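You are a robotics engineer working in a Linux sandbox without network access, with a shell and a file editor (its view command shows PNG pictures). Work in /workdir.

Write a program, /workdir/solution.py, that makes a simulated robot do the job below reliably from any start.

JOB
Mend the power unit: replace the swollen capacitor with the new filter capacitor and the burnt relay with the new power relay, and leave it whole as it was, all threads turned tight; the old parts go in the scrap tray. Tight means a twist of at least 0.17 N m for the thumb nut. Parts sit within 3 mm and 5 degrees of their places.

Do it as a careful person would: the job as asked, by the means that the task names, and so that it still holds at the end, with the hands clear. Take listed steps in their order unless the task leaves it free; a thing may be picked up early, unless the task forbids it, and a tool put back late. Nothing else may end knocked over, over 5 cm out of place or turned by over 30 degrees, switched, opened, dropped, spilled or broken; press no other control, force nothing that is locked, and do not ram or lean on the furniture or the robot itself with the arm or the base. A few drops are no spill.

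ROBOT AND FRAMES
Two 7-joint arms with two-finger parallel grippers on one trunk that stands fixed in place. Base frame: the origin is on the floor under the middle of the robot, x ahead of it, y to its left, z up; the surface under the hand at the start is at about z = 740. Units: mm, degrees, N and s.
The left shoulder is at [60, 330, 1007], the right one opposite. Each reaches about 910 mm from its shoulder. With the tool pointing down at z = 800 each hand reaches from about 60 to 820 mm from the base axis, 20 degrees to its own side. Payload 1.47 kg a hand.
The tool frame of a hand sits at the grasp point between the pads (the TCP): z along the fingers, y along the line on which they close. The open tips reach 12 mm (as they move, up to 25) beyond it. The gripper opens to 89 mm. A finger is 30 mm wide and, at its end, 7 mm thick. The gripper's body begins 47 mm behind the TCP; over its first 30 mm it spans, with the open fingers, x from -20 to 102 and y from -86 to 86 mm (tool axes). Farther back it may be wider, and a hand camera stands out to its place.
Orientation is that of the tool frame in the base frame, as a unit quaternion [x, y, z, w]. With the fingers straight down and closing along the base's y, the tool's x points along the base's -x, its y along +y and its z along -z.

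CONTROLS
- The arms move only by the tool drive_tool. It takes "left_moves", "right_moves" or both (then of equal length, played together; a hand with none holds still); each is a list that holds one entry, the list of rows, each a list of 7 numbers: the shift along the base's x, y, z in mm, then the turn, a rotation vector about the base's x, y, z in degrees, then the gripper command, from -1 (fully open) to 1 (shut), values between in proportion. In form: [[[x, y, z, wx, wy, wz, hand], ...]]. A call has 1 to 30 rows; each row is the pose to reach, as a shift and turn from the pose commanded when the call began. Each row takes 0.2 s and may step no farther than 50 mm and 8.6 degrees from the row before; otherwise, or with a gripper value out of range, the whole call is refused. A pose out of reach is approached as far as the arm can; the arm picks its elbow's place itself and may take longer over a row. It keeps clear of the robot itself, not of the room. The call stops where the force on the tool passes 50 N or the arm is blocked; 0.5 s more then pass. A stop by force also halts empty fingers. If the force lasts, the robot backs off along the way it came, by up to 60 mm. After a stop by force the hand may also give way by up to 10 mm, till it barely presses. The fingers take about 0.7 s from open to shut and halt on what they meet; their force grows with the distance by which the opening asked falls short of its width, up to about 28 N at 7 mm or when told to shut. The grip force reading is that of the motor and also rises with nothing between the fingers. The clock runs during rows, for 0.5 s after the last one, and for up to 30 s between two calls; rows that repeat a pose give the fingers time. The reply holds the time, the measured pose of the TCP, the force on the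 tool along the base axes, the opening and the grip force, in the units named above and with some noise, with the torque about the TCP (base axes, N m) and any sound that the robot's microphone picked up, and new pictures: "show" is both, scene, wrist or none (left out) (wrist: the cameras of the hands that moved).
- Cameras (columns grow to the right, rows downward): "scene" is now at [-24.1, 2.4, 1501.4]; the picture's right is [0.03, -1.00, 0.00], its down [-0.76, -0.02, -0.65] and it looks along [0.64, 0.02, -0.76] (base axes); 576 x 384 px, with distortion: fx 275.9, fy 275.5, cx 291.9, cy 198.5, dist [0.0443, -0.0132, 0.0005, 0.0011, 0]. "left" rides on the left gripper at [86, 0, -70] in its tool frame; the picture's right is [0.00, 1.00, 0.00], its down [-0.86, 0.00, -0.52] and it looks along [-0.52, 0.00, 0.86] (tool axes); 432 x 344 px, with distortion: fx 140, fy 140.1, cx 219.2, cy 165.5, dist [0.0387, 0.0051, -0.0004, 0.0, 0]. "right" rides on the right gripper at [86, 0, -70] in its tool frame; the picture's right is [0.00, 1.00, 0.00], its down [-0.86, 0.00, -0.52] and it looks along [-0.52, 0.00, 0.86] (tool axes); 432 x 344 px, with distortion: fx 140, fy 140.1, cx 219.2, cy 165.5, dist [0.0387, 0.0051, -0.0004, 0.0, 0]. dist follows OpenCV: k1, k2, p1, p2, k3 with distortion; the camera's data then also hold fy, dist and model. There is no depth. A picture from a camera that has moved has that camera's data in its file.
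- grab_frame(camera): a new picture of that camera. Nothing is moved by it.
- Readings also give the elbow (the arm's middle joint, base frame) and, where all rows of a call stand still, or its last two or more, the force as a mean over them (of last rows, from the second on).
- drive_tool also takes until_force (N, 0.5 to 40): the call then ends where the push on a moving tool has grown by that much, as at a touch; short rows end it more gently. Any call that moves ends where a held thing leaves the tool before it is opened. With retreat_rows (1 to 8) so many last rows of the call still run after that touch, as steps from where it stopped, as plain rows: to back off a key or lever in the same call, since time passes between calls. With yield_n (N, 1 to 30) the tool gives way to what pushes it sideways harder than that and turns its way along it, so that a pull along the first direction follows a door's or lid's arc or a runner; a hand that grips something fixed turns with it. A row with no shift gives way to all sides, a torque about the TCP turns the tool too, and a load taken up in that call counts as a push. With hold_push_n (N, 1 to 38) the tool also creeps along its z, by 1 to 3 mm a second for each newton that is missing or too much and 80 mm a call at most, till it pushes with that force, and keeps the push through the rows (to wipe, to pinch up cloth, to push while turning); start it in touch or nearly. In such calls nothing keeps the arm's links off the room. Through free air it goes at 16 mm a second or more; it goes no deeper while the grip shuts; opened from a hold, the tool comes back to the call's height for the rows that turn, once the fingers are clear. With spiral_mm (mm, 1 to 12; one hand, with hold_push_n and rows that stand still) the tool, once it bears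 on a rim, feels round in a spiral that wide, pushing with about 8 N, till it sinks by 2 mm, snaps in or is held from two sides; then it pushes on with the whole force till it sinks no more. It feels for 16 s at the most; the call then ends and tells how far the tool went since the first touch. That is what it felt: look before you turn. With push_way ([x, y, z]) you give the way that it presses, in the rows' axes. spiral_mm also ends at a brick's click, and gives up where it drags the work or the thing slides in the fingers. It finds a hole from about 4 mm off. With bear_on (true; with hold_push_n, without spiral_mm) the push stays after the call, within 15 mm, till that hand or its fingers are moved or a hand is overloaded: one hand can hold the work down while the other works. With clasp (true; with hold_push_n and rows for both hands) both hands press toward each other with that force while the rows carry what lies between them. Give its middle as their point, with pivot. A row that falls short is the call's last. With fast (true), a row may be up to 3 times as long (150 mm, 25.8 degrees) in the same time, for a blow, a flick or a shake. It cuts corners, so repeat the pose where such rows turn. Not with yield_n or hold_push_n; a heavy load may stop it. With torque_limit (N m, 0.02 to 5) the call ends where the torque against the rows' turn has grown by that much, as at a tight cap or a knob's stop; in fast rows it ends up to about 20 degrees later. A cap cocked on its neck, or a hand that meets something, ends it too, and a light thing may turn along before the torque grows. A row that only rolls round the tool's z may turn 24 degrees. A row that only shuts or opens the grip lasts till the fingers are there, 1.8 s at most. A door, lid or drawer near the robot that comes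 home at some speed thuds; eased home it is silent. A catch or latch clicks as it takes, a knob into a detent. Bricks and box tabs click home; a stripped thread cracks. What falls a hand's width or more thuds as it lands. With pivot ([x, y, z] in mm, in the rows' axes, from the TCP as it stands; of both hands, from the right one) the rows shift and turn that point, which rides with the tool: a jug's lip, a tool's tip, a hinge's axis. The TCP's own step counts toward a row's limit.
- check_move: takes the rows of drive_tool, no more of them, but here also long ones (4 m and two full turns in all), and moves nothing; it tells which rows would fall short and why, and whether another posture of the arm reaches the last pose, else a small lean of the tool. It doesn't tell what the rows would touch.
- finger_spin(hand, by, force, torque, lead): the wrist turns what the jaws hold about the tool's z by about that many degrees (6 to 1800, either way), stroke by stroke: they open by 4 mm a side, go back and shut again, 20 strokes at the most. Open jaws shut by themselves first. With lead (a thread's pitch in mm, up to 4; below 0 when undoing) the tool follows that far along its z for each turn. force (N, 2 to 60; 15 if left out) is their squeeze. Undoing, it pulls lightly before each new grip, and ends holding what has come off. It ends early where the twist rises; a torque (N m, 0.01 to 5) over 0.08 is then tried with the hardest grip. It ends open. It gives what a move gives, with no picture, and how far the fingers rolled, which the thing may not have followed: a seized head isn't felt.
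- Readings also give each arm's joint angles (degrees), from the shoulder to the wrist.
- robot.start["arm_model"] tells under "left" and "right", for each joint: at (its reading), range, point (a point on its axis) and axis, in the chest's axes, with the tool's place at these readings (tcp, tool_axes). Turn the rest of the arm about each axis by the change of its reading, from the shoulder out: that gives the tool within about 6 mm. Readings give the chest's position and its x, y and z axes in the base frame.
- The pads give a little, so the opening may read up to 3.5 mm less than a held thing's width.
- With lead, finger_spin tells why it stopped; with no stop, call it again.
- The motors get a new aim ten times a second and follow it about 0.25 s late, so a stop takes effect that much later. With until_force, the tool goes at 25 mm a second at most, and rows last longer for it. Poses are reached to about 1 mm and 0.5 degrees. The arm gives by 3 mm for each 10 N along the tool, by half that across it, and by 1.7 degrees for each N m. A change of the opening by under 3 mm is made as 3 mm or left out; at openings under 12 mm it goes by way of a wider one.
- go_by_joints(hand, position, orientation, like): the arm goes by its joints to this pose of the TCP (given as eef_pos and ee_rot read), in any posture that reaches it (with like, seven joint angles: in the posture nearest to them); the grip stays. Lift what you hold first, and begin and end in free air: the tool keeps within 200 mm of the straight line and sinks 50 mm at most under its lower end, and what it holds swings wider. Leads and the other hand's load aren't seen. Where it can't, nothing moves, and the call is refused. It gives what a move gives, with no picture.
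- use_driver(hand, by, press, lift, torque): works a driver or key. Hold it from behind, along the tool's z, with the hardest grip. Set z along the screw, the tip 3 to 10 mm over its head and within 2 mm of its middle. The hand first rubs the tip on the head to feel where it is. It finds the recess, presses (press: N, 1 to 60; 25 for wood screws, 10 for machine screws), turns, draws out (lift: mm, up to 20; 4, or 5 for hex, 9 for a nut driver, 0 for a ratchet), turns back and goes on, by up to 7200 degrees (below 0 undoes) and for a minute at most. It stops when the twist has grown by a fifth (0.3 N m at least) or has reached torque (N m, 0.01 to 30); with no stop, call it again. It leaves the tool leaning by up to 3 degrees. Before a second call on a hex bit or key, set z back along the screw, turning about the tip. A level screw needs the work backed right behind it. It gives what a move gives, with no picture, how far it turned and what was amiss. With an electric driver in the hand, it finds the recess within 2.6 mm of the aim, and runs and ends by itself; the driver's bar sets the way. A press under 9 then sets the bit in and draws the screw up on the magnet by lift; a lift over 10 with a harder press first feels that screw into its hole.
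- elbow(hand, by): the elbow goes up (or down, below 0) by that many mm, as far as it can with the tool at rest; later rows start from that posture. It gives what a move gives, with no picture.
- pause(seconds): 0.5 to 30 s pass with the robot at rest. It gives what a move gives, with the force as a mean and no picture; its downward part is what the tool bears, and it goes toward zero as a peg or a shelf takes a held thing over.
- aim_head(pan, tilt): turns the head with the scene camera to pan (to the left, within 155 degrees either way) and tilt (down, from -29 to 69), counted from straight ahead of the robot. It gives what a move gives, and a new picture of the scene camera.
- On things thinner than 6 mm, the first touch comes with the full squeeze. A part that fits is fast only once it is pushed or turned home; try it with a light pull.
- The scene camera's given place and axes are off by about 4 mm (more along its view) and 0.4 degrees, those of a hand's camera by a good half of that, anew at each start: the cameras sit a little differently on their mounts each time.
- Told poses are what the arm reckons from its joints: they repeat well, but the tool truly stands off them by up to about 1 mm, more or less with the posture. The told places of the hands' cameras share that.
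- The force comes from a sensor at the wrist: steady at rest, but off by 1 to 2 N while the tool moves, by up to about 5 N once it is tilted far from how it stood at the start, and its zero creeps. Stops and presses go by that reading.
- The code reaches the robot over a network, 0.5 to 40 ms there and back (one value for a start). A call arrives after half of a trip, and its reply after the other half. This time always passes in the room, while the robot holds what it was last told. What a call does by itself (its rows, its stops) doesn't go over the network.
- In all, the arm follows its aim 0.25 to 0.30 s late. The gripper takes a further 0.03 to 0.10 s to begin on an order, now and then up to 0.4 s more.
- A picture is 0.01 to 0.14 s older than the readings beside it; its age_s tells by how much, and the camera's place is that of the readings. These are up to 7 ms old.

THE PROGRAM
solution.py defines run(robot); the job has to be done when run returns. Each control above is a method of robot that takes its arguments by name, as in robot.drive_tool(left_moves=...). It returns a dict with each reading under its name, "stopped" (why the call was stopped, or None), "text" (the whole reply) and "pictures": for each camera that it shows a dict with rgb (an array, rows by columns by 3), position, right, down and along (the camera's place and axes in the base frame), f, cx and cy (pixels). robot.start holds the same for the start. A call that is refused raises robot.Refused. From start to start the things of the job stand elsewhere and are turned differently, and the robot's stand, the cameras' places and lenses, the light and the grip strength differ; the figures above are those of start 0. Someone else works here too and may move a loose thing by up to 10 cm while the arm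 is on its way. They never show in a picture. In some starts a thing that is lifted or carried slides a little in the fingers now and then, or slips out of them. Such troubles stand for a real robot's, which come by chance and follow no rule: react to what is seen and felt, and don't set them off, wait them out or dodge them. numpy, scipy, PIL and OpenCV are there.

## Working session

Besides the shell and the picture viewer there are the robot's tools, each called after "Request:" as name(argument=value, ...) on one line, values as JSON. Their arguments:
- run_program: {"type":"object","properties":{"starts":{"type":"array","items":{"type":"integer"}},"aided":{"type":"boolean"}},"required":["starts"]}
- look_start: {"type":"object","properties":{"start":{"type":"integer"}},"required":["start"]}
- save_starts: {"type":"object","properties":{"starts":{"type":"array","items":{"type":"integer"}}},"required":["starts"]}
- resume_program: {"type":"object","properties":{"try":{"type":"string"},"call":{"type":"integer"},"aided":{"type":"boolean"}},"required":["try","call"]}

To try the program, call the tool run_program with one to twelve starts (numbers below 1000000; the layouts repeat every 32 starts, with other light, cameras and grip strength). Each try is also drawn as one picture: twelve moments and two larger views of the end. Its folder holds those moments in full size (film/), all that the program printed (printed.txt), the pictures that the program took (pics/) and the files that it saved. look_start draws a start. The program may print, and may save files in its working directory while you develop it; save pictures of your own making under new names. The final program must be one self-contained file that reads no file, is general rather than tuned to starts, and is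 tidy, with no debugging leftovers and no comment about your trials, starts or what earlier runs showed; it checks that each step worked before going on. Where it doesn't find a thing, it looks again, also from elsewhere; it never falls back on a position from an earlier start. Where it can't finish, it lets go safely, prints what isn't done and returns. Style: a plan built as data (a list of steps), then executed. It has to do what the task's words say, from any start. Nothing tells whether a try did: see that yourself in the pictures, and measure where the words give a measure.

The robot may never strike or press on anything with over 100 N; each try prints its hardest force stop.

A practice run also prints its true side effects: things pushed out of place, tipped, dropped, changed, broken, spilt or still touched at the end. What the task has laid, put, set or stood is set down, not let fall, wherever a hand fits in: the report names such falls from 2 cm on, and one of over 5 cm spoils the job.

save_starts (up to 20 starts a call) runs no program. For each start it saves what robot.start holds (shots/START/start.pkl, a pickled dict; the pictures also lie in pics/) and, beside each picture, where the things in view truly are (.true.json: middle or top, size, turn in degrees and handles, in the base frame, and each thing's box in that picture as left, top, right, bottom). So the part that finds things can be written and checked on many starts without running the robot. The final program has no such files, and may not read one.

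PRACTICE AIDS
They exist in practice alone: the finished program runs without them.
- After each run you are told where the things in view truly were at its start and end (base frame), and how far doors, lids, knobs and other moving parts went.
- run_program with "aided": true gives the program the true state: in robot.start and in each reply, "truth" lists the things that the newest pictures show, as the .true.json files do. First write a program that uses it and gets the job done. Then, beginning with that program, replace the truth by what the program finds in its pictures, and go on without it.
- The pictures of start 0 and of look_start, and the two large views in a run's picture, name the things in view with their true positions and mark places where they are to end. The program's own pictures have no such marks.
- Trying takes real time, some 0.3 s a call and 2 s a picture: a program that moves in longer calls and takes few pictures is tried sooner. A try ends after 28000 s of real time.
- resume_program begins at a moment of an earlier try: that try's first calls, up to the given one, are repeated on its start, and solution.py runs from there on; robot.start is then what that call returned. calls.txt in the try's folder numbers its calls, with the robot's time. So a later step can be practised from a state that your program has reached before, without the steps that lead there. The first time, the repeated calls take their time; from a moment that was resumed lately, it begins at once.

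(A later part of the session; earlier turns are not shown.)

```bash
cd /workdir/dev/src; cat 50_skills.py
```

```text
# ---------------------------------------------------------------- picking up and setting down

STAND_OFF = 55.0
CARRY = TABLE + 160.0


def withdraw(arm):
    """Let go of anything that isn't properly held, and back away from the work."""
    if not arm.held and arm.command > 0.9:
        arm.open(min(arm.width + 16, OPEN))
    near = arm.hand_gap([arm.aim], arm.rig.obstacles()) < 25 or apart(arm.aim, arm.other.aim) < 120
    back = arm.aim @ shift(z=-50 * near)
    arm.move(back, raised(back, max(CARRY - back[2, 3], 0)), step=15)


def choose_grasp(rig, arm, piece, purpose):
    """The handiest grasp that has room and is in reach, with the opening for it; or None."""
    boxes, roomy = rig.room() + rig.obstacles(piece, floor=0), 0

    def cost(grasp):
        return grasp[0] + 0.05 * np.linalg.norm(rotvec(grasp[1] @ inv(FINGERS_DOWN)))

    for _, tool in sorted(piece.grasps(purpose), key=cost):
        way = [tool @ shift(z=-back) for back in (STAND_OFF, STAND_OFF / 2, 0)]
        opening = next((piece.width + play for play in (24, 18, 12)
                        if arm.hand_gap(way, boxes, piece.width + play) > 1), None)
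        if opening and arm.reaches(*way, width=opening):
            return tool, opening
        roomy += bool(opening)
        if roomy > 25:
            break
    return None


def pick_up(rig, arm, piece, purpose):
    """Take a loose piece, whose pose is known, from above and lift it. Tells whether the hand can get at it."""
    for _ in range(5):
        grasp = None if piece.fitted else choose_grasp(rig, arm, piece, purpose)
        if not grasp:
            return False
        tool, opening = grasp
        ready = tool @ shift(z=-STAND_OFF)
        if apart(ready, arm.aim) < 8 and np.linalg.norm(rotvec(ready @ inv(arm.aim))) < 10:
            break
        arm.open(opening)
        arm.travel(ready, [tool])
        rig.measure(piece, arm.look())
    else:
        raise Slipped(f"the {piece.name} can't be made out well enough")
    arm.go(ready)
    if arm.feel(tool) > 7:
        raise Slipped(f"the {arm.side} hand met something on its way to the {piece.name}")
    arm.shut()
    if not arm.grips(piece):
        raise Slipped(f"the {arm.side} hand missed the {piece.name}")
    arm.hold(piece, purpose=purpose)
    arm.go(raised(arm.aim, 70), step=12)
    if piece.is_new:
        rig.regrip(arm, arm.look())
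    return True


def set_down(rig, arm, pose):
    """Lower the held piece to this pose till it rests, let go and lift the hand."""
    piece = arm.held
    tool = pose @ inv(piece.grip)
    arm.travel(raised(tool, 70), [tool])
    arm.go(raised(tool, 26), step=15)
    if not 2 < arm.feel(raised(tool, -16), force=3, step=3) < 27:
        rig.taken.append(box(pose, (-10, 10), (-10, 10), (-20, 20)))
        arm.go(raised(tool, 70), step=15)
        rig.regrip(arm, arm.look())
        raise Slipped(f"the {piece.name} didn't come to rest where it should")
    arm.move(arm.pose)
    arm.open(piece.width + 16)
    arm.go(raised(arm.aim, 70), step=15)


def lay_aside(rig, arm, wish=(100, 50), yaws=(0, 30, -30, 60, -60, 90, -90, 120, -120, 150, -150, 180)):
    """Set the held piece down on bare table near the wished spot, turned by one of these yaws.

    At yaw 0 it is as on the unit or, if it lies, has its pins toward the robot.
    """
    piece, boxes = arm.held, rig.room() + rig.obstacles(floor=-5)
    ahead = heading(piece.resting(0, 0, 0, 0)[:3, 2 if abs(piece.up[2]) < 0.5 else 0])
    for pose in rig.free_poses(piece, rig.on_table(*wish)[:2], [yaw - ahead for yaw in yaws])[:600:3]:
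        way = [raised(pose, up) @ inv(piece.grip) for up in (70, 0)]
        if arm.hand_gap(way, boxes, piece.width + 16) > 1 and arm.reaches(*way):
            return set_down(rig, arm, pose)
    raise Failed(f"there is no free spot for the {piece.name}")


def hover(rig, arm, tool_for):
    """Bring a hand over a place on the unit and measure the unit from there. Gives the last view."""
    rig.park(arm.other)
    for _ in range(4):
        rig.find(rig.unit)
        arm.travel(at_height(tool_for(), CARRY), [tool_for()])
        view = arm.look()
        if rig.measure(rig.unit, view) < 12:
            return view
    raise Slipped("the power unit can't be made out well enough")


def take_out(rig, arm, piece):
    """Grip a piece that sits on the unit, spin it loose if it is the nut, and draw it straight up."""
    def tool():
        return piece.place @ piece.head_grasp()

    arm.open()
    hover(rig, arm, tool)
    arm.open(piece.width + 20)
    arm.go(raised(tool(), piece.depth + 12))
    if arm.feel(tool()) > 3:
        raise Slipped(f"the {arm.side} hand met something on its way to the {piece.name}")
    arm.shut()
    if not arm.grips(piece):
        piece.seen, piece.fitted = None, not piece.fell
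        raise Slipped(f"the {arm.side} hand missed the {piece.name}")
    if piece.name == "thumb nut" and not any("come off" in arm.spin(by=-1800, lead=-0.5) for _ in range(8)):
        raise Slipped("the thumb nut doesn't come off")
    arm.hold(piece, arm.pose @ inv(piece.head_grasp()))
    arm.go(raised(arm.aim, 24), step=3)
    arm.go(at_height(arm.aim, CARRY), step=15)


def fetch(rig, arm, piece):
    """Get a piece into this hand for use. If the hand can't take it as it lies, lay it better first."""
    for _ in range(5):
        rig.find(piece)
        for hand in (arm, arm.other):
            if not (piece.holder or piece.fitted) and rig.inspect(hand, piece):
                any(pick_up(rig, hand, piece, purpose) for purpose in ("use", "tip", "move")[hand is not arm:])
        if piece.fitted:
            return take_out(rig, rig.right if piece.pins else rig.left, piece)
        if not piece.holder:
            raise Slipped(f"neither hand can get at the {piece.name}")
        if piece.purpose == "use":
            return None
        lay_aside(rig, piece.holder)
    raise Slipped(f"the {piece.name} won't come to lie well")


# ---------------------------------------------------------------- from hand to hand

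def taking_pose(part, pose):
    """The right hand's pose for taking the offered part by its head, as deep as the left hand allows; or None."""
    left = part.holder
    theirs, ours = hand_balls(part.width), np.vstack([hand_balls(part.width + play) for play in (0, 10, 22)])
    for depth in np.arange(21.0, 9.0, -0.5):
        tool = pose @ part.head_grasp(depth)
        between = np.linalg.norm(carry(tool, ours[:, :3])[:, None] - carry(left.pose, theirs[:, :3]), axis=-1)
        if (between - ours[:, 3:] - theirs[:, 3]).min() > 2:
            return tool
    return None


def offering_pose(rig, part):
    """A pose in which the left hand shows the part's head to the right hand, and both arms have room."""
    left, right, boxes = rig.left, rig.right, rig.room() + rig.obstacles()
    level = turn(x=180) @ aligning(-part.grip[:3, 2], (1, 0, 0))
    level = shift(*-carry(level @ part.grip, part.bounds[0].pose[:3, 3])) @ level
    for spot in ((85, 0, 160), (85, -70, 180), (55, 50, 200)):
        for bearing, dip in ((60, 20), (80, 20), (40, 20), (90, 0)):
            for roll in (0, 45, -45, 90, -90):
                tool = shift(*rig.on_table(*spot)) @ turn(z=bearing) @ turn(y=dip) @ turn(x=roll) @ level
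                ways = [[tool @ part.grip @ turn(z=angle) @ part.head_grasp(depth) for depth in (-15, 21)]
                        for angle in (0, 90, 180, 270)]
                if (left.hand_gap([tool], boxes) > 15 and right.hand_gap(sum(ways, []), boxes) > 10
                        and left.reaches(tool, tool @ shift(z=-50)) and all(right.reaches(*way) for way in ways)):
                    return tool
    raise Slipped(f"there is no room to pass the {part.name} from hand to hand")


def read_key(rig, part, view):
    """Turn the held part's frame so that its key mark is at -y. Tells whether the view shows that mark."""
    holder = part.holder
    pose = rig.held_pose(part, view, (1.5, 1.5, 1.5, 1, 1.2, 1)) if apart(view.tool, holder.pose) > 1 else part.pose
    angle = (read_stripe if part.is_round else read_label)(view, pose)
    if angle is not None and part.is_round:
        fine, _ = snap(part.shape + STRIPE, pose @ turn(z=angle), [view], (0.3, 0.3, 0.1, 0.1, 0.1, 5), pose)
        angle = rotvec(inv(pose) @ fine)[2]
    if angle is not None:
        part.grip = part.grip @ turn(z=angle)
    return angle is not None


def hand_over(rig, part):
    """The right hand takes the part from the left one by its head, with the key mark under one finger."""
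    left, right = rig.left, rig.right
    tool = offering_pose(rig, part)
    left.travel(tool, [tool @ shift(z=-50)])
    right.open(part.width + 22)
    view = left.look()
    rig.regrip(left, view)
    if part.is_round:
        viewpoints = [over(0, 0, part.length + 40, 90 + angle) for angle in (60, -60, 120, -120, 180, 0)]
    else:
        viewpoints = [turn(z=angle) @ part.head_grasp(-15) for angle in (0, 90, -90, 180)]
    while not read_key(rig, part, view):
        if not viewpoints:
            raise Slipped(f"the {part.name}'s key mark can't be made out")
        right.travel(part.pose @ viewpoints.pop(0))
        view = right.look()
    ready = part.pose @ part.head_grasp(-15)
    if apart(view.tool, ready) > 3:
        right.travel(ready, [part.pose @ part.head_grasp(21)])
        view = right.look()
    pose = rig.held_pose(part, view, (1, 1, 1, 0.3, 0.5, 0.3))
    tool = taking_pose(part, pose)
    if tool is None:
        withdraw(right)
        rig.park(right)
        lay_aside(rig, left)
        raise Slipped(f"too little of the {part.name} stands out of the left hand")
    right.go(shift(*26 * pose[:3, 2]) @ tool)
    if right.feel(tool) > 3:
        raise Slipped(f"the right hand met something on its way to the {part.name}")
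    right.shut()
    if not right.grips(part):
        raise Slipped(f"the right hand missed the {part.name}")
    left.open(part.width + 22)
    right.hold(part, pose)
    left.go(left.aim @ shift(z=-50))
    rig.park(left)


# ---------------------------------------------------------------- fitting pieces to the unit

class Seating:
    """Feeling a held piece into its place. Offsets are (x, y, yaw) from that place; heights are over the seat."""

    def __init__(self, rig, piece):
        arm = piece.holder
        self.arm, self.piece = arm, piece
        view = hover(rig, arm, lambda: shift(x=-25 * bool(piece.pins)) @ self.tool(0))
        rig.regrip(arm, view)
        if piece.pins:
            rig.refine_by_sockets(view)
        arm.go(at_height(self.tool(0), CARRY))
        arm.go(self.tool(35), step=15)
        rig.regrip(arm, arm.look())
        self.zero, self.slack, self.clear, self.offset = arm.steady_force(), arm.torque, 17.0, (0, 0, 0)

    def tool(self, height, offset=(0, 0, 0)):
        x, y, yaw = offset
        return self.piece.place @ flat(x, y, height, yaw) @ inv(self.piece.grip)

    @property
    def height(self):
        return (self.piece.pose - self.piece.place)[2, 3]

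    @property
    def yaw(self):
        return rotvec(inv(self.piece.place) @ self.piece.pose)[2]

    def turned(self, by):
        """The tool's aim, turned about the piece's upright axis."""
        axis = shift(*self.piece.pose[:3, 3])
        return axis @ turn(z=by) @ inv(axis) @ self.arm.aim

    def touch(self, offset):
        """Come down at this offset till the piece meets something. Gives its height."""
        lifted = raised(self.arm.aim, max(self.clear - self.height, 0))
        self.arm.move(lifted, self.tool(self.clear, offset), step=8)
        if not self.arm.feel(self.tool(-4, offset), force=3, step=2) or self.height > 15:
            raise Slipped(f"the {self.piece.name} didn't meet the unit where it should")
        self.clear = max(self.height + 4, 11)
        return self.height

    def sweep(self, yaw):
        """Turn the piece toward this yaw under a light push. Gives the yaw at which it catches, or None."""
        turns = np.linspace(0, yaw - self.yaw, int(abs(yaw - self.yaw) / 1.25) + 2)[1:]
        stopped = self.arm.move(*map(self.turned, turns), hold_push_n=4, push_way=[0, 0, -1], torque_limit=0.06)
        self.arm.rig.check_holds()
        return self.yaw if stopped else None

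    def let_go(self):
        self.arm.move(self.arm.pose)
        self.arm.open(self.piece.width + 16)
        self.piece.fitted = True
        self.arm.go(at_height(self.arm.aim, CARRY), step=15)


def find_slots(seating):
    """Turn a part to and fro on its socket, here and there, till its pins are caught from both sides."""
    swing = 20 if seating.piece.is_round else 6
    for x, y in ((0, 0), (2, 0), (-2, 0), (0, 1.6), (0, -1.6), (4, 0), (-4, 0)):
        seating.touch((x, y, swing / 2))
        low, high = seating.sweep(-swing), seating.sweep(swing)
        if low is None and high is not None:
            low = seating.sweep(-swing)
        if None not in (low, high) and high - low < 10:
            return seating.arm.move(seating.turned((low + high) / 2 - seating.yaw), hold=2)
    raise Slipped(f"the {seating.piece.name} found no way into its socket")


def plug(rig, part):
    """Feel the part's pins into the socket, push it home and try it with a light pull."""
    seating, arm = Seating(rig, part), part.holder
    part.purpose = "move"  # Should this fail, the part is laid down and taken afresh.
    find_slots(seating)
    entered = seating.height
    for _ in range(24):
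        force, twist = arm.force - seating.zero, (arm.torque - seating.slack)[2]
        if "snap" in str(rig.reply.get("heard")) or force[2] > 32:
            break
        arm.move(shift(*0.3 * force[:2], -1.5) @ seating.turned(10 * twist), hold=2)
    seated = seating.height
    arm.move(raised(arm.pose, 2.5), step=3, hold=3)
    if seated > entered - 4.5 or seating.height > seated + 2:
        raise Slipped(f"the {part.name} didn't snap home")
    seating.let_go()


def thread_on_stud(seating, step):
    """Touch the stud's top beside the piece's hole, then feel about till the piece sinks lower than that."""
    top = seating.touch((0, 5, 0))
    for x, y in sorted(grid((-3, 4), (-2, 3), 0, 1).reshape(-1, 3)[:, :2], key=lambda at: at @ (at * (1, 1.5))):
        if seating.touch((step * x, step * y, 0)) < top - 1:
            return step * x, step * y
    raise Slipped(f"the {seating.piece.name} found no way onto the stud")


def cover(rig, guard):
    """Feel the guard over the stud, then turn it a little till it drops over its pegs."""
    seating = Seating(rig, guard)
    x, y = thread_on_stud(seating, 1.6)
    for yaw in (1.5, -1.5, 3, -3, 4.5, -4.5, None):
        if seating.height < 2:
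            return seating.let_go()
        if yaw:
            seating.clear = seating.height + 2
            seating.touch((x, y, yaw))
    raise Slipped("the guard won't go down over its pegs")


TIGHT = 0.17


def tighten(arm, nut):
    """Run the nut down its thread, and try with a slow turn that it bears more than the twist that is asked for."""
    for _ in range(8):
        if "twist" not in arm.spin(by=1800, lead=1, torque=1.5 * TIGHT):
            continue
        arm.shut()
        if not arm.grips(nut):
            break
        start, slack = arm.aim, arm.torque[2]
        stopped = arm.move(*[start @ turn(z=angle) for angle in np.arange(1.0, 16.0)], torque_limit=1.25 * TIGHT)
        twist = abs(arm.torque[2] - slack)
        arm.open(nut.width + 16)
        if stopped or twist > 1.15 * TIGHT:
            return
    raise Slipped("the thumb nut doesn't come tight")
```

```bash
cd /workdir/dev; cat src/90_plan.py dbg.py quick.py resume.py parts.py build.sh lg.sh
```

```text
# ---------------------------------------------------------------- the steps of the job

def survey(rig):
    """Find the table, then the unit and all that stands round it."""
    arms = (rig.left, rig.right)
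    if not rig.table:
        rig.table = find_table([arm.view_of(rig.robot.start["pictures"][arm.side]) for arm in arms])
    for nudge in (shift(z=-40), shift(x=60), shift(x=-120)):
        if not rig.table:
            rig.right.go(nudge @ rig.right.aim)
            rig.table = find_table([arm.look() for arm in arms])
    if not rig.table:
        raise Failed("the table is nowhere to be seen")
    needed = [thing for thing in rig.things if not thing.fitted]
    for views in rig.overviews():
        for thing in needed:
            if thing.pose is None and (thing is rig.unit or rig.unit.pose is not None):
                rig.spot(thing, views)
        if all(thing.pose is not None for thing in needed if thing is not rig.poster):
            return
    raise Failed("not to be seen: " + ", ".join(thing.name for thing in needed if thing.pose is None))


def take_off(rig, arm, piece):
    """Take the nut or the guard off the unit, and stand it on the table."""
    rig.find(piece)
    if piece.holder or distance_to(rig.unit.boxes(), corners(piece.boxes()[0])).min() < 15:
        fetch(rig, arm, piece)
        lay_aside(rig, arm, *(((95, -45), (0, 180)) if piece.is_round else ((85, -150), (0, -45, -90, 45))))


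def pull(rig, arm, part):
    """Pull an old part from its socket."""
    if part.fitted:
        take_out(rig, arm, part)


def view_tray(rig, arm):
    view = rig.inspect(arm, rig.tray, 150)
    if not view:
        raise Slipped("the scrap tray is out of reach")
    return view


def tray_has_gained(rig, arm):
    """Look into the tray, and tell whether there is more scrap in it than at the last look."""
    arm.open()
    view, points = view_tray(rig, arm), grid((-60, 61), (-45, 46), 18, 3)
    scrap = points[view.shows("brown", carry(rig.tray.pose, points)) > 0.3]
    if len(scrap) < len(rig.scrap) + 30:
        return False
    rig.scrap = scrap
    return True


def discard(rig, arm, part):
    """Set an old part down on a free spot in the tray."""
    if part.pose is None and tray_has_gained(rig, arm):
        return
    fetch(rig, arm, part)
    view_tray(rig, arm)
    tray, boxes = rig.tray.pose, rig.room() + rig.obstacles(floor=-5)
    spots = grid((-40, 41), (-20, 21), 0, 10).reshape(-1, 3)
    room = np.linalg.norm(spots[:, None, :2] - rig.scrap[:, :2], axis=-1)
    room = np.sort(np.c_[room, np.full((len(spots), 4), 45)], 1)[:, 3]
    along = wrap(heading(tray[:3, 0]) - heading(-arm.pose[:3, 0]), 180)
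    for spot in spots[np.argsort(0.2 * np.linalg.norm(spots, axis=1) - room)]:
        for yaw in (along, wrap(along + 90, 180)):
            pose = part.resting(*carry(tray, spot)[:2], TABLE + TRAY_FLOOR, yaw)
            way = [raised(pose, up) @ inv(part.grip) for up in (70, 0)]
            if arm.hand_gap(way, boxes, part.width + 16) > -2 and arm.reaches(*way):
                set_down(rig, arm, pose)
                part.seen = None
                if tray_has_gained(rig, arm):
                    return
                raise Slipped(f"the {part.name} isn't in the scrap tray")
    raise Slipped("there is no free spot in the scrap tray")


def renew(rig, arm, part):
    """Plug a new part into its socket."""
    fetch(rig, arm.other, part)
    if part.holder is not arm:
        hand_over(rig, part)
    plug(rig, part)


def put_back(rig, arm, guard):
    """Put the guard back over the parts."""
    fetch(rig, arm, guard)
    cover(rig, guard)


def screw_on(rig, arm, nut):
    """Start the nut on its stud and turn it tight."""
    fetch(rig, arm, nut)
    nut.grip = nut.grip @ turn(z=heading(nut.grip[1, :3]) - 90)
    thread_on_stud(Seating(rig, nut), 2.2)
    nut.holder, nut.fitted, arm.held = None, True, None
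    tighten(arm, nut)
    arm.go(at_height(arm.aim, CARRY), step=15)


def stand_clear(rig):
    for arm in (rig.right, rig.left):
        rig.park(arm)


# The steps after a vital one can't be taken unless it has worked.
Step = namedtuple("Step", "what action hand piece vital", defaults=[None, None, True])
PLAN = [
    Step("find the unit, the tray and the new parts", survey),
    Step("take the thumb nut off", take_off, "left", "thumb nut"),
    Step("take the guard off", take_off, "left", "guard"),
    Step("pull the swollen capacitor", pull, "right", "swollen capacitor"),
    Step("put the swollen capacitor in the scrap tray", discard, "right", "swollen capacitor", vital=False),
    Step("plug in the filter capacitor", renew, "right", "filter capacitor"),
    Step("pull the burnt relay", pull, "right", "burnt relay"),
    Step("put the burnt relay in the scrap tray", discard, "right", "burnt relay", vital=False),
    Step("plug in the power relay", renew, "right", "power relay"),
    Step("put the guard back", put_back, "left", "guard"),
    Step("screw the thumb nut tight", screw_on, "left", "thumb nut"),
    Step("take the hands clear", stand_clear),
]
ATTEMPTS = 6


def carry_out(rig, step):
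    """Do a step. Each attempt goes on from what the one before has left."""
    arguments = (getattr(rig, step.hand), rig.pieces[step.piece]) if step.piece else ()
    for _ in range(ATTEMPTS):
        try:
            return step.action(rig, *arguments)
        except Slipped as trouble:
            print(f"{step.what}: {trouble}")
            for arm in (rig.right, rig.left):
                withdraw(arm)
    raise Failed(f"{ATTEMPTS} attempts went wrong")


def let_go_safely(rig):
    """Set down whatever the hands hold, and take them away."""
    for arm in (rig.right, rig.left):
        try:
            withdraw(arm)
            if arm.held:
                lay_aside(rig, arm)
            rig.park(arm)
        except (Slipped, Failed) as trouble:
            print(f"clearing the {arm.side} hand: {trouble}")


def run(robot):
    rig, undone = Rig(robot), list(PLAN)
    for step in PLAN:
        try:
            carry_out(rig, step)
            undone.remove(step)
        except Failed as trouble:
            print(f"Can't {step.what}: {trouble}.")
            if rig.table:
                let_go_safely(rig)
            if step.vital:
                break
    print("Not done: " + "; ".join(step.what for step in undone) if undone else "The power unit is mended.")


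# ================= DEV LOGGING =================
import pickle, time, traceback, sys, builtins
_log = open("log.txt", "w", buffering=1)
def print(*a, **k):
    builtins.print(*a, file=_log)
    if isinstance(a[0], str) and not a[0].startswith(("[", " ", "=")): builtins.print(*a)
np.set_printoptions(precision=1, suppress=True, linewidth=200)
_D = dict(n=0, calls=0, truth={}, fits=[])
_NAMES = {"guard": "vented guard"}
def _t(rig): return "[%d %.0fs]" % (_D["calls"], rig.reply["time_s"])
_call = Rig.call
def _call2(s, name, **kw):
    try: r = _call(s, name, **kw); _D["calls"] += 1
    except s.robot.Refused as e:
        print(_t(s), "REFUSED", name, e, getattr(s, kw.get("hand", "left")).joints, {k: np.array(v) for k, v in kw.items() if k != "hand"}); raise
    a = s.left if kw.get("hand") == "left" or "left_moves" in kw else s.right
    if "path" in _D and a.held: _D["path"].append(a.held.middle)
    ex = {k: v for k, v in s.reply.items() if 'joints allow' not in k and not k.startswith(('left_', 'right_', 'hardest', 'stops so', 'chest', 'head', 'time', 'text', 'pictures', 'truth', 'stopped', 'arm_model'))}
    if ex or (r and 'force on the tool changed' not in r and 'torque grew' not in r): print(_t(s), name, str(ex)[:150], str(r)[:110], 'z %.1f w %.1f' % (a.pose[2, 3], a.width))
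    return r
Rig.call = _call2
def _slim(rig): return {k: v for k, v in rig.reply.items() if k not in ("pictures", "text")}
def _state(rig):
    return dict(reply=_slim(rig), table=rig.table, scrap=rig.scrap, taken=[tuple(b) for b in rig.taken], calls=_D["calls"],
                things={t.name: (t.seen, t.fitted, t.holder and t.holder.side, getattr(t, "grip", None)) for t in rig.things},
                more={t.name: {k: getattr(t, k, None) for k in ("recalled", "fell", "purpose", "up")} for t in rig.things},
                arms={a.side: (a.aim, a.command, a.mounts) for a in (rig.left, rig.right)}, overview=[getattr(v, "raw", None) for v in rig.overview], n=_D["n"], start=_D["start"])
_wd = withdraw
def withdraw(arm):
    if arm.side == "right": pickle.dump(_state(arm.rig), open("trouble%03d.pkl" % _D["calls"], "wb"))
    _wd(arm)
def _look(s):
    s.rest(1)
    rep = s.rig.robot.grab_frame(camera=s.side); _D["calls"] += 1
    _D["truth"] = {t['name']: t for t in rep.get('truth', [])}; _D["n"] += 1
    n = len(s.mounts); v = s.view_of(rep["pictures"][s.side]); v.n = _D["n"]; v.raw = (rep["pictures"][s.side], v.tool, v.width, inv(v.tool) @ v.pose)
    if len(s.mounts) > n: print("   mount", s.side, (inv(NOMINAL_MOUNT) @ s.mounts[-1][0])[:3, 3], "%.2f" % s.mounts[-1][1])
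    pickle.dump(dict(reply=_slim(s.rig), pic=rep["pictures"][s.side], truth=_D["truth"], tool=s.pose, w=s.width, side=s.side, mount=inv(v.tool) @ v.pose, table=s.rig.table, call=_D["calls"],
                     state={t.name: (t.pose, t.fitted, t.holder and t.holder.side) for t in s.rig.things}, other=s.other.pose, full=dict(_state(s.rig), overview=None)), open("v%03d.pkl" % v.n, "wb"))
    return v
Arm.look = _look
def _err(thing, pose, axes=LEVEL):
    t = _D["truth"].get(_NAMES.get(thing.name, thing.name))
    if pose is None: return "none"
    c = carry(pose, (0, 0, (thing.length - thing.pins) / 2) if isinstance(thing, Piece) else (0, 0, 45 if 'unit' in thing.name else 11))
    lies = abs(pose[2, 2]) < 0.7
    yaw = heading(-pose[:3, 2]) if lies else heading(pose[:3, 0]) - 90 * ('tray' not in thing.name)
    out = "at %s yaw %.1f tilt %.0f" % (c, yaw, np.degrees(np.arccos(np.clip(pose[2, 2], -1, 1))))
    if t: out += " ERR %s yaw %.1f (tilt %s)" % ((c - t['centre']) @ axes[:3, :3], wrap(yaw - t['yaw']), t['tilt'])
    return out
_settle = Rig._settle
def _settle2(s, thing, pose, views, *a, **k):
    r = _settle(s, thing, pose, views, *a, **k); _D["fits"].append(round(float(r[1]), 2)); return r
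Rig._settle = _settle2
_spot = Rig.spot
def _spot2(s, thing, views, *a, **k):
    _D["fits"] = []; t = time.process_time(); r = _spot(s, thing, views, *a, **k)
    print(_t(s), "v%d" % getattr(views[-1], 'n', 0), "spot", thing.name, _err(thing, thing.seen), sorted(_D["fits"])[::-1][:3], "%.1fs" % (time.process_time() - t))
    pickle.dump((thing.name, thing.seen), open("f%03d_%s.pkl" % (getattr(views[-1], 'n', 0), thing.name[:7].replace(' ', '_')), "wb")); return r
Rig.spot = _spot2
_held = Rig.held_pose
def _held2(s, piece, view, *a):
    _D["fits"] = []; r = _held(s, piece, view, *a); ax = piece.holder.pose
    print(_t(s), "v%d" % view.n, "held", piece.name, "moved", (carry(r, piece.shape.middle) - carry(piece.pose, piece.shape.middle)) @ ax[:3, :3], rotvec(r @ inv(piece.pose)) @ ax[:3, :3], _D["fits"], "ERR" + _err(piece, r, ax).partition("ERR")[2])
    pickle.dump((piece.name, r), open("f%03d_%s.pkl" % (view.n, piece.name[:7].replace(' ', '_')), "wb")); return r
Rig.held_pose = _held2
_rk = read_key
def read_key(rig, part, view):
    g = part.grip; r = _rk(rig, part, view); print("   key", r, "%.1f" % rotvec(inv(g) @ part.grip)[2]); return r
def _srep(s, what):
    p = inv(s.piece.place) @ s.piece.pose; t = [t for t in s.arm.rig.reply.get("truth", []) if t["name"] == _NAMES.get(s.piece.name, s.piece.name)]
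    print("  ", _t(s.arm.rig), what, "xyh", p[:3, 3], "rot", rotvec(p), "F", s.arm.force - s.zero, "T", np.round(1000 * (s.arm.torque - s.slack)), t and (t[0]["centre"], t[0]["yaw"], t[0]["tilt"]))
_tc = Seating.touch
def _tc2(s, o):
    r = _tc(s, o); _srep(s, "touch %s" % np.array(o, float)); return r
Seating.touch = _tc2
_sw = Seating.sweep
def _sw2(s, o):
    r = _sw(s, o); _srep(s, "sweep %s -> %s" % (o, r and round(r, 1))); return r
Seating.sweep = _sw2
_tn = Seating.turned
def _tn2(s, by):
    if sys._getframe(1).f_code.co_name == "plug": _srep(s, "push")
    return _tn(s, by)
Seating.turned = _tn2
_rs = Rig.refine_by_sockets
def _rs2(s, v):
    u = s.unit.pose; _rs(s, v); print("   sockets", (s.unit.pose - u)[:3, 3])
Rig.refine_by_sockets = _rs2
_lg = Seating.let_go
def _lg2(s):
    _srep(s, "let go"); _lg(s)
Seating.let_go = _lg2
_shut = Arm.shut
def _shut2(s):
    r = _shut(s); print(_t(s.rig), "shut", s.side, r, "grip", s._reading("gripper_force"), s.force); return r
Arm.shut = _shut2
_co = carry_out
def carry_out(rig, step):
    pickle.dump(_state(rig), open("step%02d.pkl" % PLAN.index(step), "wb"))
    t = time.time(); print("==", step.what, _t(rig)); _co(rig, step); print("   real %.0fs" % (time.time() - t))
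_tv = Arm.travel
def _tv2(s, *a, **k):
    _D["path"] = []; c = _D["calls"]
    try: _tv(s, *a, **k)
    finally:
        P = np.array(_D.pop("path"))
        if len(P) and _D["calls"] - c > 1: print("   carried in", _D["calls"] - c, "calls: least x over edge %.0f, top %.0f" % (P[:, 0].min() - s.rig.table[0][0], P[:, 2].max() - TABLE))
Arm.travel = _tv2
_pu = pick_up
def pick_up(rig, arm, piece, purpose):
    r = _pu(rig, arm, piece, purpose)
    if r or purpose != "tip": print("   pick", arm.side, purpose, r, r and rotvec(inv(arm.aim) @ FINGERS_DOWN))
    return r
_mv = Arm.move
def _mv2(s, *g, **k):
    t0 = s.torque; r = _mv(s, *g, **k)
    if "torque_limit" in k and "hold_push_n" not in k: print("   tight test", r and r[:60], t0 * 1000, s.torque * 1000)
    return r
Arm.move = _mv2
_thg = tray_has_gained
def tray_has_gained(rig, arm):
    n = len(rig.scrap); r = _thg(rig, arm); print("   tray", n, len(rig.scrap), r); return r
_run = run
def run(robot):
    _D["start"] = {k: v for k, v in robot.start.items() if k != "pictures"}
    try: _run(robot)
    except Exception: print(traceback.format_exc())

_spin = Arm.spin
def _spin2(s, **o):
    if o["by"] < 0 and not _D.get("spun"):
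        _D["spun"] = 1; w = s.width; op = 1 - 2 * 34 / OPEN; k = s.side + "_moves"
        room = s.rig.reply[s.side + " joints allow a turn about the tool's z of"]; lo, hi = max(min(room) + 20, -156), min(max(room) - 20, 156)
        print("   room", room)
        def rows(a, b, z0, z1, g):
            n = int(np.ceil(abs(b - a) / 23.5)); return [(a + (b - a) * i / n, z0 + (z1 - z0) * i / n, g) for i in range(1, n + 1)] + [(b, z1, g)]
        def play(rs, a0, z0):
            r = s.rig.call("drive_tool", **{k: [[[0, 0, z - z0, 0, 0, float(wrap(-(a - a0))), g] for a, z, g in rs]]})
            if r: print("   quick stop", r)
        play([(0, 0, op)] + rows(0, hi, 0, 0, op), 0, 0); z = 0; n = int(1700 // (hi - lo))
        for i in range(n):
            dz = (hi - lo) / 360
            play([(hi, z, 1)] + rows(hi, lo, z, z + dz, 1), hi, z); z += dz
            play([(lo, z, op)] + rows(lo, hi if i < n - 1 else 0, z, z, op), lo, z)
        s.aim = s.pose; s.command = op
    return _spin(s, **o)
Arm.spin = _spin2
def tighten(arm, nut):
    arm.spin(by=150, lead=1)

def resumed(robot, path):
    st = pickle.load(open("/workdir/runs/" + path, "rb"))
    if "full" in st: st = st["full"]
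    _D.update(start=st["start"], calls=st["calls"], n=st["n"])
    class Stub: start = st["start"]
    g = Rig(Stub); g.robot, g.reply = robot, st["reply"]
    g.table = st['table']; g.scrap = st['scrap']; g.taken = [Box(*b) for b in st['taken']]
    for t in g.things:
        t.seen, t.fitted, h, t.grip = st['things'][t.name]
        t.__dict__.update(st.get("more", {}).get(t.name, dict(purpose="use")))
        if h: t.holder = getattr(g, h); t.holder.held = t
    for a in (g.left, g.right): a.aim, a.command, a.mounts = st['arms'][a.side]
    for raw in st["overview"] or []:
        v = View(*raw).without_hand(); v.raw = raw; g.overview.append(v)
    return g
def truth(rig, name, what=""):
    t = [t for t in rig.reply.get("truth", []) if t["name"] == name]
    print("   T", _t(rig), what, t and (t[0]["centre"], t[0]["yaw"], t[0]["tilt"]), "L", rig.left.force, rig.left.width, "R", rig.right.force, rig.right.width)
def go_on(robot, path, first, last=None):
    g = resumed(robot, path)
    global Rig
    PLAN_ALL = list(PLAN)
    for step in PLAN_ALL[first:last]:
        try: carry_out(g, step)
        except Failed as trouble:
            print(f"Can't {step.what}: {trouble}."); break
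def roll_of(rig, part, what=""):
    t = [t for t in rig.reply.get("truth", []) if t["name"] == part.name]
    if not t: return print("   no truth", what)
    t = t[0]; P = part.pose; rs = np.arange(-40, 40, .2); h = np.array([heading(-(P @ turn(z=r))[:3, 1]) for r in rs]); k = np.abs(wrap(h - t["yaw"])).argmin()
    print("   R", _t(rig), what, "roll %.1f" % rs[k], "tilt %.1f/%d" % (np.degrees(np.arccos(np.clip(P[2, 2], -1, 1))), t["tilt"]), (t["centre"] - carry(P, (0, 0, (part.length - part.pins) / 2))) @ P[:3, :3], "g", P[2, :3], "w", part.holder.width)

def try_part(rig, arm, part):
    fetch(rig, arm.other, part)
    if part.holder is not arm: hand_over(rig, part)
    view = hover(rig, arm, lambda: shift(x=-25, z=45) @ part.place @ inv(part.grip)); rig.regrip(arm, view); roll_of(rig, part)
    view_tray(rig, arm)
    set_down(rig, arm, part.resting(*carry(rig.tray.pose, (30 if part.is_round else -30, 0, 0))[:2], TABLE + TRAY_FLOOR, 0)); part.seen = None
PLAN[1:] = [Step("cap", try_part, "right", "filter capacitor", False), Step("relay", try_part, "right", "power relay", False)]
#!/bin/bash
cd /workdir; cat dev/src/*.py "$@" > solution.py; python3 -c "import ast;ast.parse(open('solution.py').read())"
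#!/bin/bash
# usage: lg.sh RUN [extra grep -v pattern]
for r in /workdir/runs/$1*; do echo "#### $r"; grep -v "mount\| push \|real \|${2:-zzzz}" $r/log.txt | sed 's/filter capacitor/cap/; s/power //; s/the commanded pose.*one//; s/ (tilt \([0-9]*\))/ t\1/; s/  */ /g' | cut -c1-190; done
```

```bash
cd /workdir/dev; cat ds.py hb4.py lb.py fake.py vis.py sub.py show.py; ls ../runs
```

```text
from show import *
import os
def catalog():
    out=[]
    for d in sorted(glob.glob('/workdir/runs/0*')):
        r=os.path.basename(d)
        for f in sorted(glob.glob(d+'/v[0-9][0-9][0-9].pkl')):
            try: x=pickle.load(open(f,'rb'))
            except Exception as e: continue
            if 'state' not in x or 'mount' not in x: continue
            n=int(f[-7:-4])
            for name,(pose,fitted,holder) in x['state'].items():
                if name in('filter capacitor','power relay') and name in x['truth'] and not fitted:
                    t=x['truth'][name]
                    dist=np.linalg.norm(np.array(t['centre'])-(x['tool']@x['mount'])[:3,3])
                    out.append((r,n,name,x['side'],holder,round(dist)))
    return out
if __name__=='__main__':
    c=catalog(); pickle.dump(c,open('cat.pkl','wb'))
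    from collections import Counter
    print(Counter((a[2],a[3],a[4],a[5]<260) for a in c))
    x=pickle.load(open('/workdir/runs/027_start15/v012.pkl','rb')); print(x['truth']['power relay'])
from hb2 import *
PS=[(0,0,0),(3,0,0),(-4,5,0),(5,4,0),(0,0,9),(3,3,-8)]
ALL=pickle.load(open('hb.pkl','rb'))
def one(c):
    v,d=load(c['r'],c['n']); sh=CAPACITOR if 'cap' in c['name'] else RELAY; ax=c['ax']; out=[]; ref=c['ref']; vs=[v]
    own=c['holder']==c['side']
    if not own:
        m=[k for k in ALL if k['r']==c['r'] and k['name']==c['name'] and k['side']==k['holder']=='left' and k['n']<c['n'] and apart(k['ax'],ax)<1]
        if m: vs.append(load(c['r'],m[-1]['n'])[0])
    if 'cap' in c['name'] and c['holder']=='left':
        a=read_stripe(vs[-1],ref)
        if a is not None: ref=ref@turn(z=a)
    for x,z,t in PS:
        piv=shift(z=10); P=ax@shift(x,0,z)@piv@turn(y=t)@inv(piv)@inv(ax)@ref
        P=trace(sh,P,vs,(5,.4,5,.6,7,.6) if own else (5,1.5,5,.6,7,.6),ax)
        out.append(np.r_[(carry(P,c['cen'])-carry(ref,c['cen']))@ax[:3,:3],(rotvec(P@inv(ref))@ax[:3,:3])[1],(carry(P,(0,0,-8))-carry(ref,(0,0,-8)))@ref[:3,:3]])
    return np.array(out)
if __name__=='__main__':
    t=time.time()
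    with mp.Pool(2) as pool: O=pool.map(one,D)
    for name in('filter capacitor','power relay'):
        for sh in(('left','left'),('right','left'),('right','right')):
            E=np.array([o for c,o in zip(D,O) if c['name']==name and (c['side'],c['holder'])==sh])
            r=lambda a:' '.join('%.1f'%x for x in a)
            print(name[-5:],sh[0][0]+sh[1][0],'bias',r(E[:,0,[0,2,3]].mean(0)),'| pos',r(np.sqrt((E[...,:3]**2).sum(-1).mean(0))),'| tilt',r(np.sqrt((E[...,3]**2).mean(0))),'| pins',r(np.sqrt((E[...,4:6]**2).sum(-1).mean(0))),'| max %.0f'%np.sqrt((E[...,:3]**2).sum(-1).max()))
    print(time.time()-t)
from hb import *
import inspect
src=open('src/27_things.py').read(); src=src[src.index('def read_label'):].replace('    second, first =','    global M,I; M=np.array(matches); I=ink\n    second, first ='); exec(src)
C=[c for c in pickle.load(open('hb.pkl','rb')) if 'relay' in c['name'] and (c['side']=='right' or (c['r'],c['n'])==('027_start25',14)) and (abs(c['a'])<2 or (c['r'],c['n'])==('027_start15',14))]
rnd=np.random.default_rng(0); ims=[]
for c in C:
    v,d=load(c['r'],c['n']); P=trace(RELAY,c['ref'],[v],(2,1,2,.6,3,.6),c['ax']); a=read_label(v,P); m=M.copy(); ims.append(cv2.resize(np.dstack([np.clip(np.sqrt(I)*300,0,255).astype('u1')]*3),None,fx=3,fy=3))
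    rs=[read_label(v,P@shift(*rnd.normal(size=3)*(1,1,2))@turn(z=rnd.normal()*2)) for _ in range(20)]
    print(c['r'],c['n'],c['holder'],a,m.round(2),{k:rs.count(k) for k in set(rs)})
sheet(ims,8)
from show import *
class FR:
    class Refused(Exception): pass
def rig_at(r,n,s):
    v,d=load(r,n); R=FR(); R.start=dict(start(s%32)); g=Rig(R); g.table=d['table']
    for t in g.things:
        pose,fitted,holder=d['state'][t.name]; t.seen=pose; t.fitted=fitted
        if holder: a=getattr(g,holder); t.holder=a; a.held=t; t.grip=inv(d['tool'] if holder==d['side'] else d['other'])@pose
    if 'reply' in d: g.reply=d['reply']; g.left.aim=g.left.pose; g.right.aim=g.right.pose
    for a in (g.left,g.right): a.mounts=[(d['mount'],1)]*6
    return g,v,d
def why(arm,*poses,width=None):
    f=arm.chain.postures(poses[0],arm.joints); way=[p for a,b in zip(poses,poses[1:]) for p in poses_between(a,b,25,10)]
    P=arm.chain.follow(f,[poses[0]]+way); room=arm.rig.room(); hand=arm.balls(width)
    for q in P[::4]:
        m,r=arm.chain.balls(q,hand); r=r+arm.LINK_MARGIN*(np.arange(len(r))<10); G=np.array([(distance_to([b],m)-r).min(0) for b in room]); k=np.unravel_index(G.argmin(),G.shape)
        print(np.round(q[-1]),'play %.0f gap %.0f box %d ball %d'%(arm.chain.play(q).min(),G.min(),k[0],k[1]))
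def restore(g,st):
    g.table=st['table']; g.scrap=st['scrap']; g.taken=[Box(*b) for b in st['taken']]
    for t in g.things:
        t.seen,t.fitted,h,t.grip=st['things'][t.name]
        if h: t.holder=getattr(g,h); t.holder.held=t
    for a in(g.left,g.right): a.aim,a.command,a.mounts=st['arms'][a.side]
def rig_from(r,name):
    st=pickle.load(open(f'{rundir(r)}/{name}.pkl','rb')); s=int(rundir(r).split('start')[-1]); R=FR(); R.start=dict(start(s%32)); g=Rig(R); g.reply=st['reply']; restore(g,st)
    g.overview=[load(r,n)[0] for n in st['overview']]; return g
# dev helpers: load the program's source and draw fits
import sys,glob,pickle,numpy as np,cv2
sys.path.insert(0,'/workdir/dev')
from truth import *
for f in sorted(glob.glob('/workdir/dev/src/*.py')): exec(compile(open(f).read(),f,'exec'))
np.set_printoptions(precision=2,suppress=True,linewidth=200)
def tool_of(st,side):
    T=shift(*st[side+'_eef_pos']); T[:3,:3]=Rot.from_quat(st[side+'_ee_rot']).as_matrix(); return T
def start_view(s,side,mount=None):
    st=start(s); return View(st['pictures'][side],tool_of(st,side),st[side+'_width'],NOMINAL_MOUNT if mount is None else mount)
def draw(view,items,size=70,sc=5,centre=None,text='',gamma=0.8,mask=False,image=None):
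    """items: (shape,pose[,colour])"""
    c=view.pixels(carry(items[0][1],items[0][0].middle)) if centre is None else np.array(centre,float)
    w,h=(size,size) if np.isscalar(size) else size
    o=np.round(c-[w/2,h/2])
    M=np.array([[sc,0,-o[0]*sc+(sc-1)/2],[0,sc,-o[1]*sc+(sc-1)/2]])
    src=view.rgb if image is None else image
    if mask: src=src*(0.6+0.4*view.clear[...,None])+0.25*(1-view.clear[...,None])*[0,1,0]
    im=cv2.warpAffine((np.clip(src*0.8,0,1)**gamma*255).astype('u1'),M,(int(w*sc),int(h*sc)),flags=cv2.INTER_CUBIC)
    for it in items:
        shape,pose=it[:2]; col=it[2] if len(it)>2 else (0,255,0)
        pts,ac,off,tr=edge_offsets(shape,pose,view,1.5)
        if not len(pts): continue
        for p,a,d,t in zip(view.pixels(carry(pose,pts)),ac,off,tr):
            q=M@[*p,1]; cv2.circle(im,(int(q[0]*16),int(q[1]*16)),14,col if abs(d)<0.75 and t>0.4 else (255,0,255),-1,cv2.LINE_AA,4)
    cv2.putText(im,text,(3,12),0,0.42,(255,255,0)); return im
def sheet(ims,cols,out='/workdir/v/m.png'):
    h=max(i.shape[0] for i in ims); w=max(i.shape[1] for i in ims)
    W=np.zeros((h*((len(ims)+cols-1)//cols),w*cols,3),'u1')
    for k,i in enumerate(ims): W[k//cols*h:k//cols*h+i.shape[0],k%cols*w:k%cols*w+i.shape[1]]=i
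    cv2.imwrite(out,W[...,::-1])
M0={'left':NOMINAL_MOUNT@shift(-1.7,0.25,-0.45),'right':NOMINAL_MOUNT@shift(-0.63,-2.0,0.11)}
def told(p):
    T=shift(*p['position']); T[:3,:3]=np.array([p['right'],p['down'],p['along']]).T; return T
def old_view(name,side='right',w=89):
    d=pickle.load(open(f'/workdir/runs/{name}.pkl','rb'))
    tool=d['tool'] if 'tool' in d else shift(*({'right':(0.1,1.5,0.2),'left':(-.8,-.5,.2)}[side]))@told(d['pic'])@inv(NOMINAL_MOUNT)
    return View(d['pic'],tool,d.get('w',w),M0[side])
def orth(v,U,z,xr,yr,res,step=10):
    xs=np.arange(xr[1],xr[0],-res); ys=np.arange(yr[1],yr[0],-res)
    X=carry(U,np.stack(np.broadcast_arrays(xs[:,None],ys[None,:],z),-1))
    im=(np.clip(v.read(v.rgb,v.pixels(X),cv2.INTER_CUBIC)*0.8,0,1)**0.8*255).astype('u1')
    for x in np.arange(np.ceil(xr[0]/step)*step,xr[1],step):
        r=int(round((xr[1]-x)/res)); cv2.putText(im,f'{x:.0f}',(0,r+4),0,0.35,(255,0,0))
        for y in np.arange(np.ceil(yr[0]/step)*step,yr[1],step): cv2.circle(im,(int(round((yr[1]-y)/res)),r),1,(0,255,0),-1)
    for y in np.arange(np.ceil(yr[0]/step)*step,yr[1],2*step): cv2.putText(im,f'{y:.0f}',(int(round((yr[1]-y)/res))-8,10),0,0.35,(255,0,0))
    return im

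def lying(x,y,z,az):
    return flat(x,y,z,az)@turn(y=-90)@turn(z=90)
def true_part(T,name):
    t=T[name]; h=12 if 'cap' in name else 9
    return lying(*t['centre'],t['yaw'])@shift(z=-h)
import os
def mounts():
    if not os.path.exists('/workdir/dev/mounts.pkl'):
        pickle.dump({(s,c):find_mount(start(s)['pictures'][c],start(s)[c+'_width'])[0] for s in range(32) for c in('left','right')},open('/workdir/dev/mounts.pkl','wb'))
    return pickle.load(open('/workdir/dev/mounts.pkl','rb'))
def sub(p,*pairs):
    p='/workdir/dev/'+(p if p=='dbg.py' else 'src/'+p); s=open(p).read()
    for a,b in pairs:
        assert s.count(a)==1,(s.count(a),a)
        s=s.replace(a,b)
    open(p,'w').write(s)
def between(p,a,b,new):
    p='/workdir/dev/'+(p if p=='dbg.py' else 'src/'+p); s=open(p).read(); i=s.index(a); j=s.index(b,i) if b else len(s)
    open(p,'w').write(s[:i]+new+s[j:])
# usage: show.py run n[:size] ...   draws saved views with the fits made in them
from vis import *
SH={'power_u':UNIT,'scrap_t':TRAY,'poster':POSTER,'thumb_n':NUT,'guard':GUARD,'swollen':OLD_CAPACITOR,'burnt_r':OLD_RELAY,'filter_':CAPACITOR,'power_r':RELAY}
def rundir(r): return glob.glob(f'/workdir/runs/{r}*')[0]
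def load(r,n):
    d=pickle.load(open(f'{rundir(r)}/v{n:03d}.pkl','rb')); return View(d['pic'],d['tool'],d['w'],d['mount']).without_hand(),d
if __name__=='__main__':
    ims=[]; r=None
    for a in sys.argv[1:]:
        if '_' in a: r=a; continue
        p=a.split(':'); n=int(p[0]); v,d=load(r,n)
        items=[(SH[f.split('/')[-1][5:-4]],pickle.load(open(f,'rb'))[1]) for f in sorted(glob.glob(f'{rundir(r)}/f{n:03d}_*'))]
        items=[i for i in items if i[1] is not None]; items.sort(key=lambda i:len(i[0].edges) if i[0] is not UNIT else 1e5)
        if len(p)>1:
            size=int(p[1]); c=(float(p[2]),float(p[3])) if len(p)>2 else None if items else (216,180)
            ims.append(draw(v,items,size,400/size,centre=c,text=f'{r} {n}'))
        else: ims.append(draw(v,items,(432,344),1.25,centre=(216,172),text=f'{r} {n}'))
    sheet(ims,3 if any(':' not in a and '_' not in a for a in sys.argv[1:]) else 4)
003_start0
004_start0
005_start0
006_start0
007_start0
008_start0
009_start0
010_start0
011_start0
012_start0
013_start0
013_start1
013_start2
014_start1
015_start1
016_start1
017_start1
018_start1
019_start1
020_start1
021_start1
022_start0
023_start0
024_start0
025_start2
026_start2
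027_start10
027_start15
027_start25
027_start9
```

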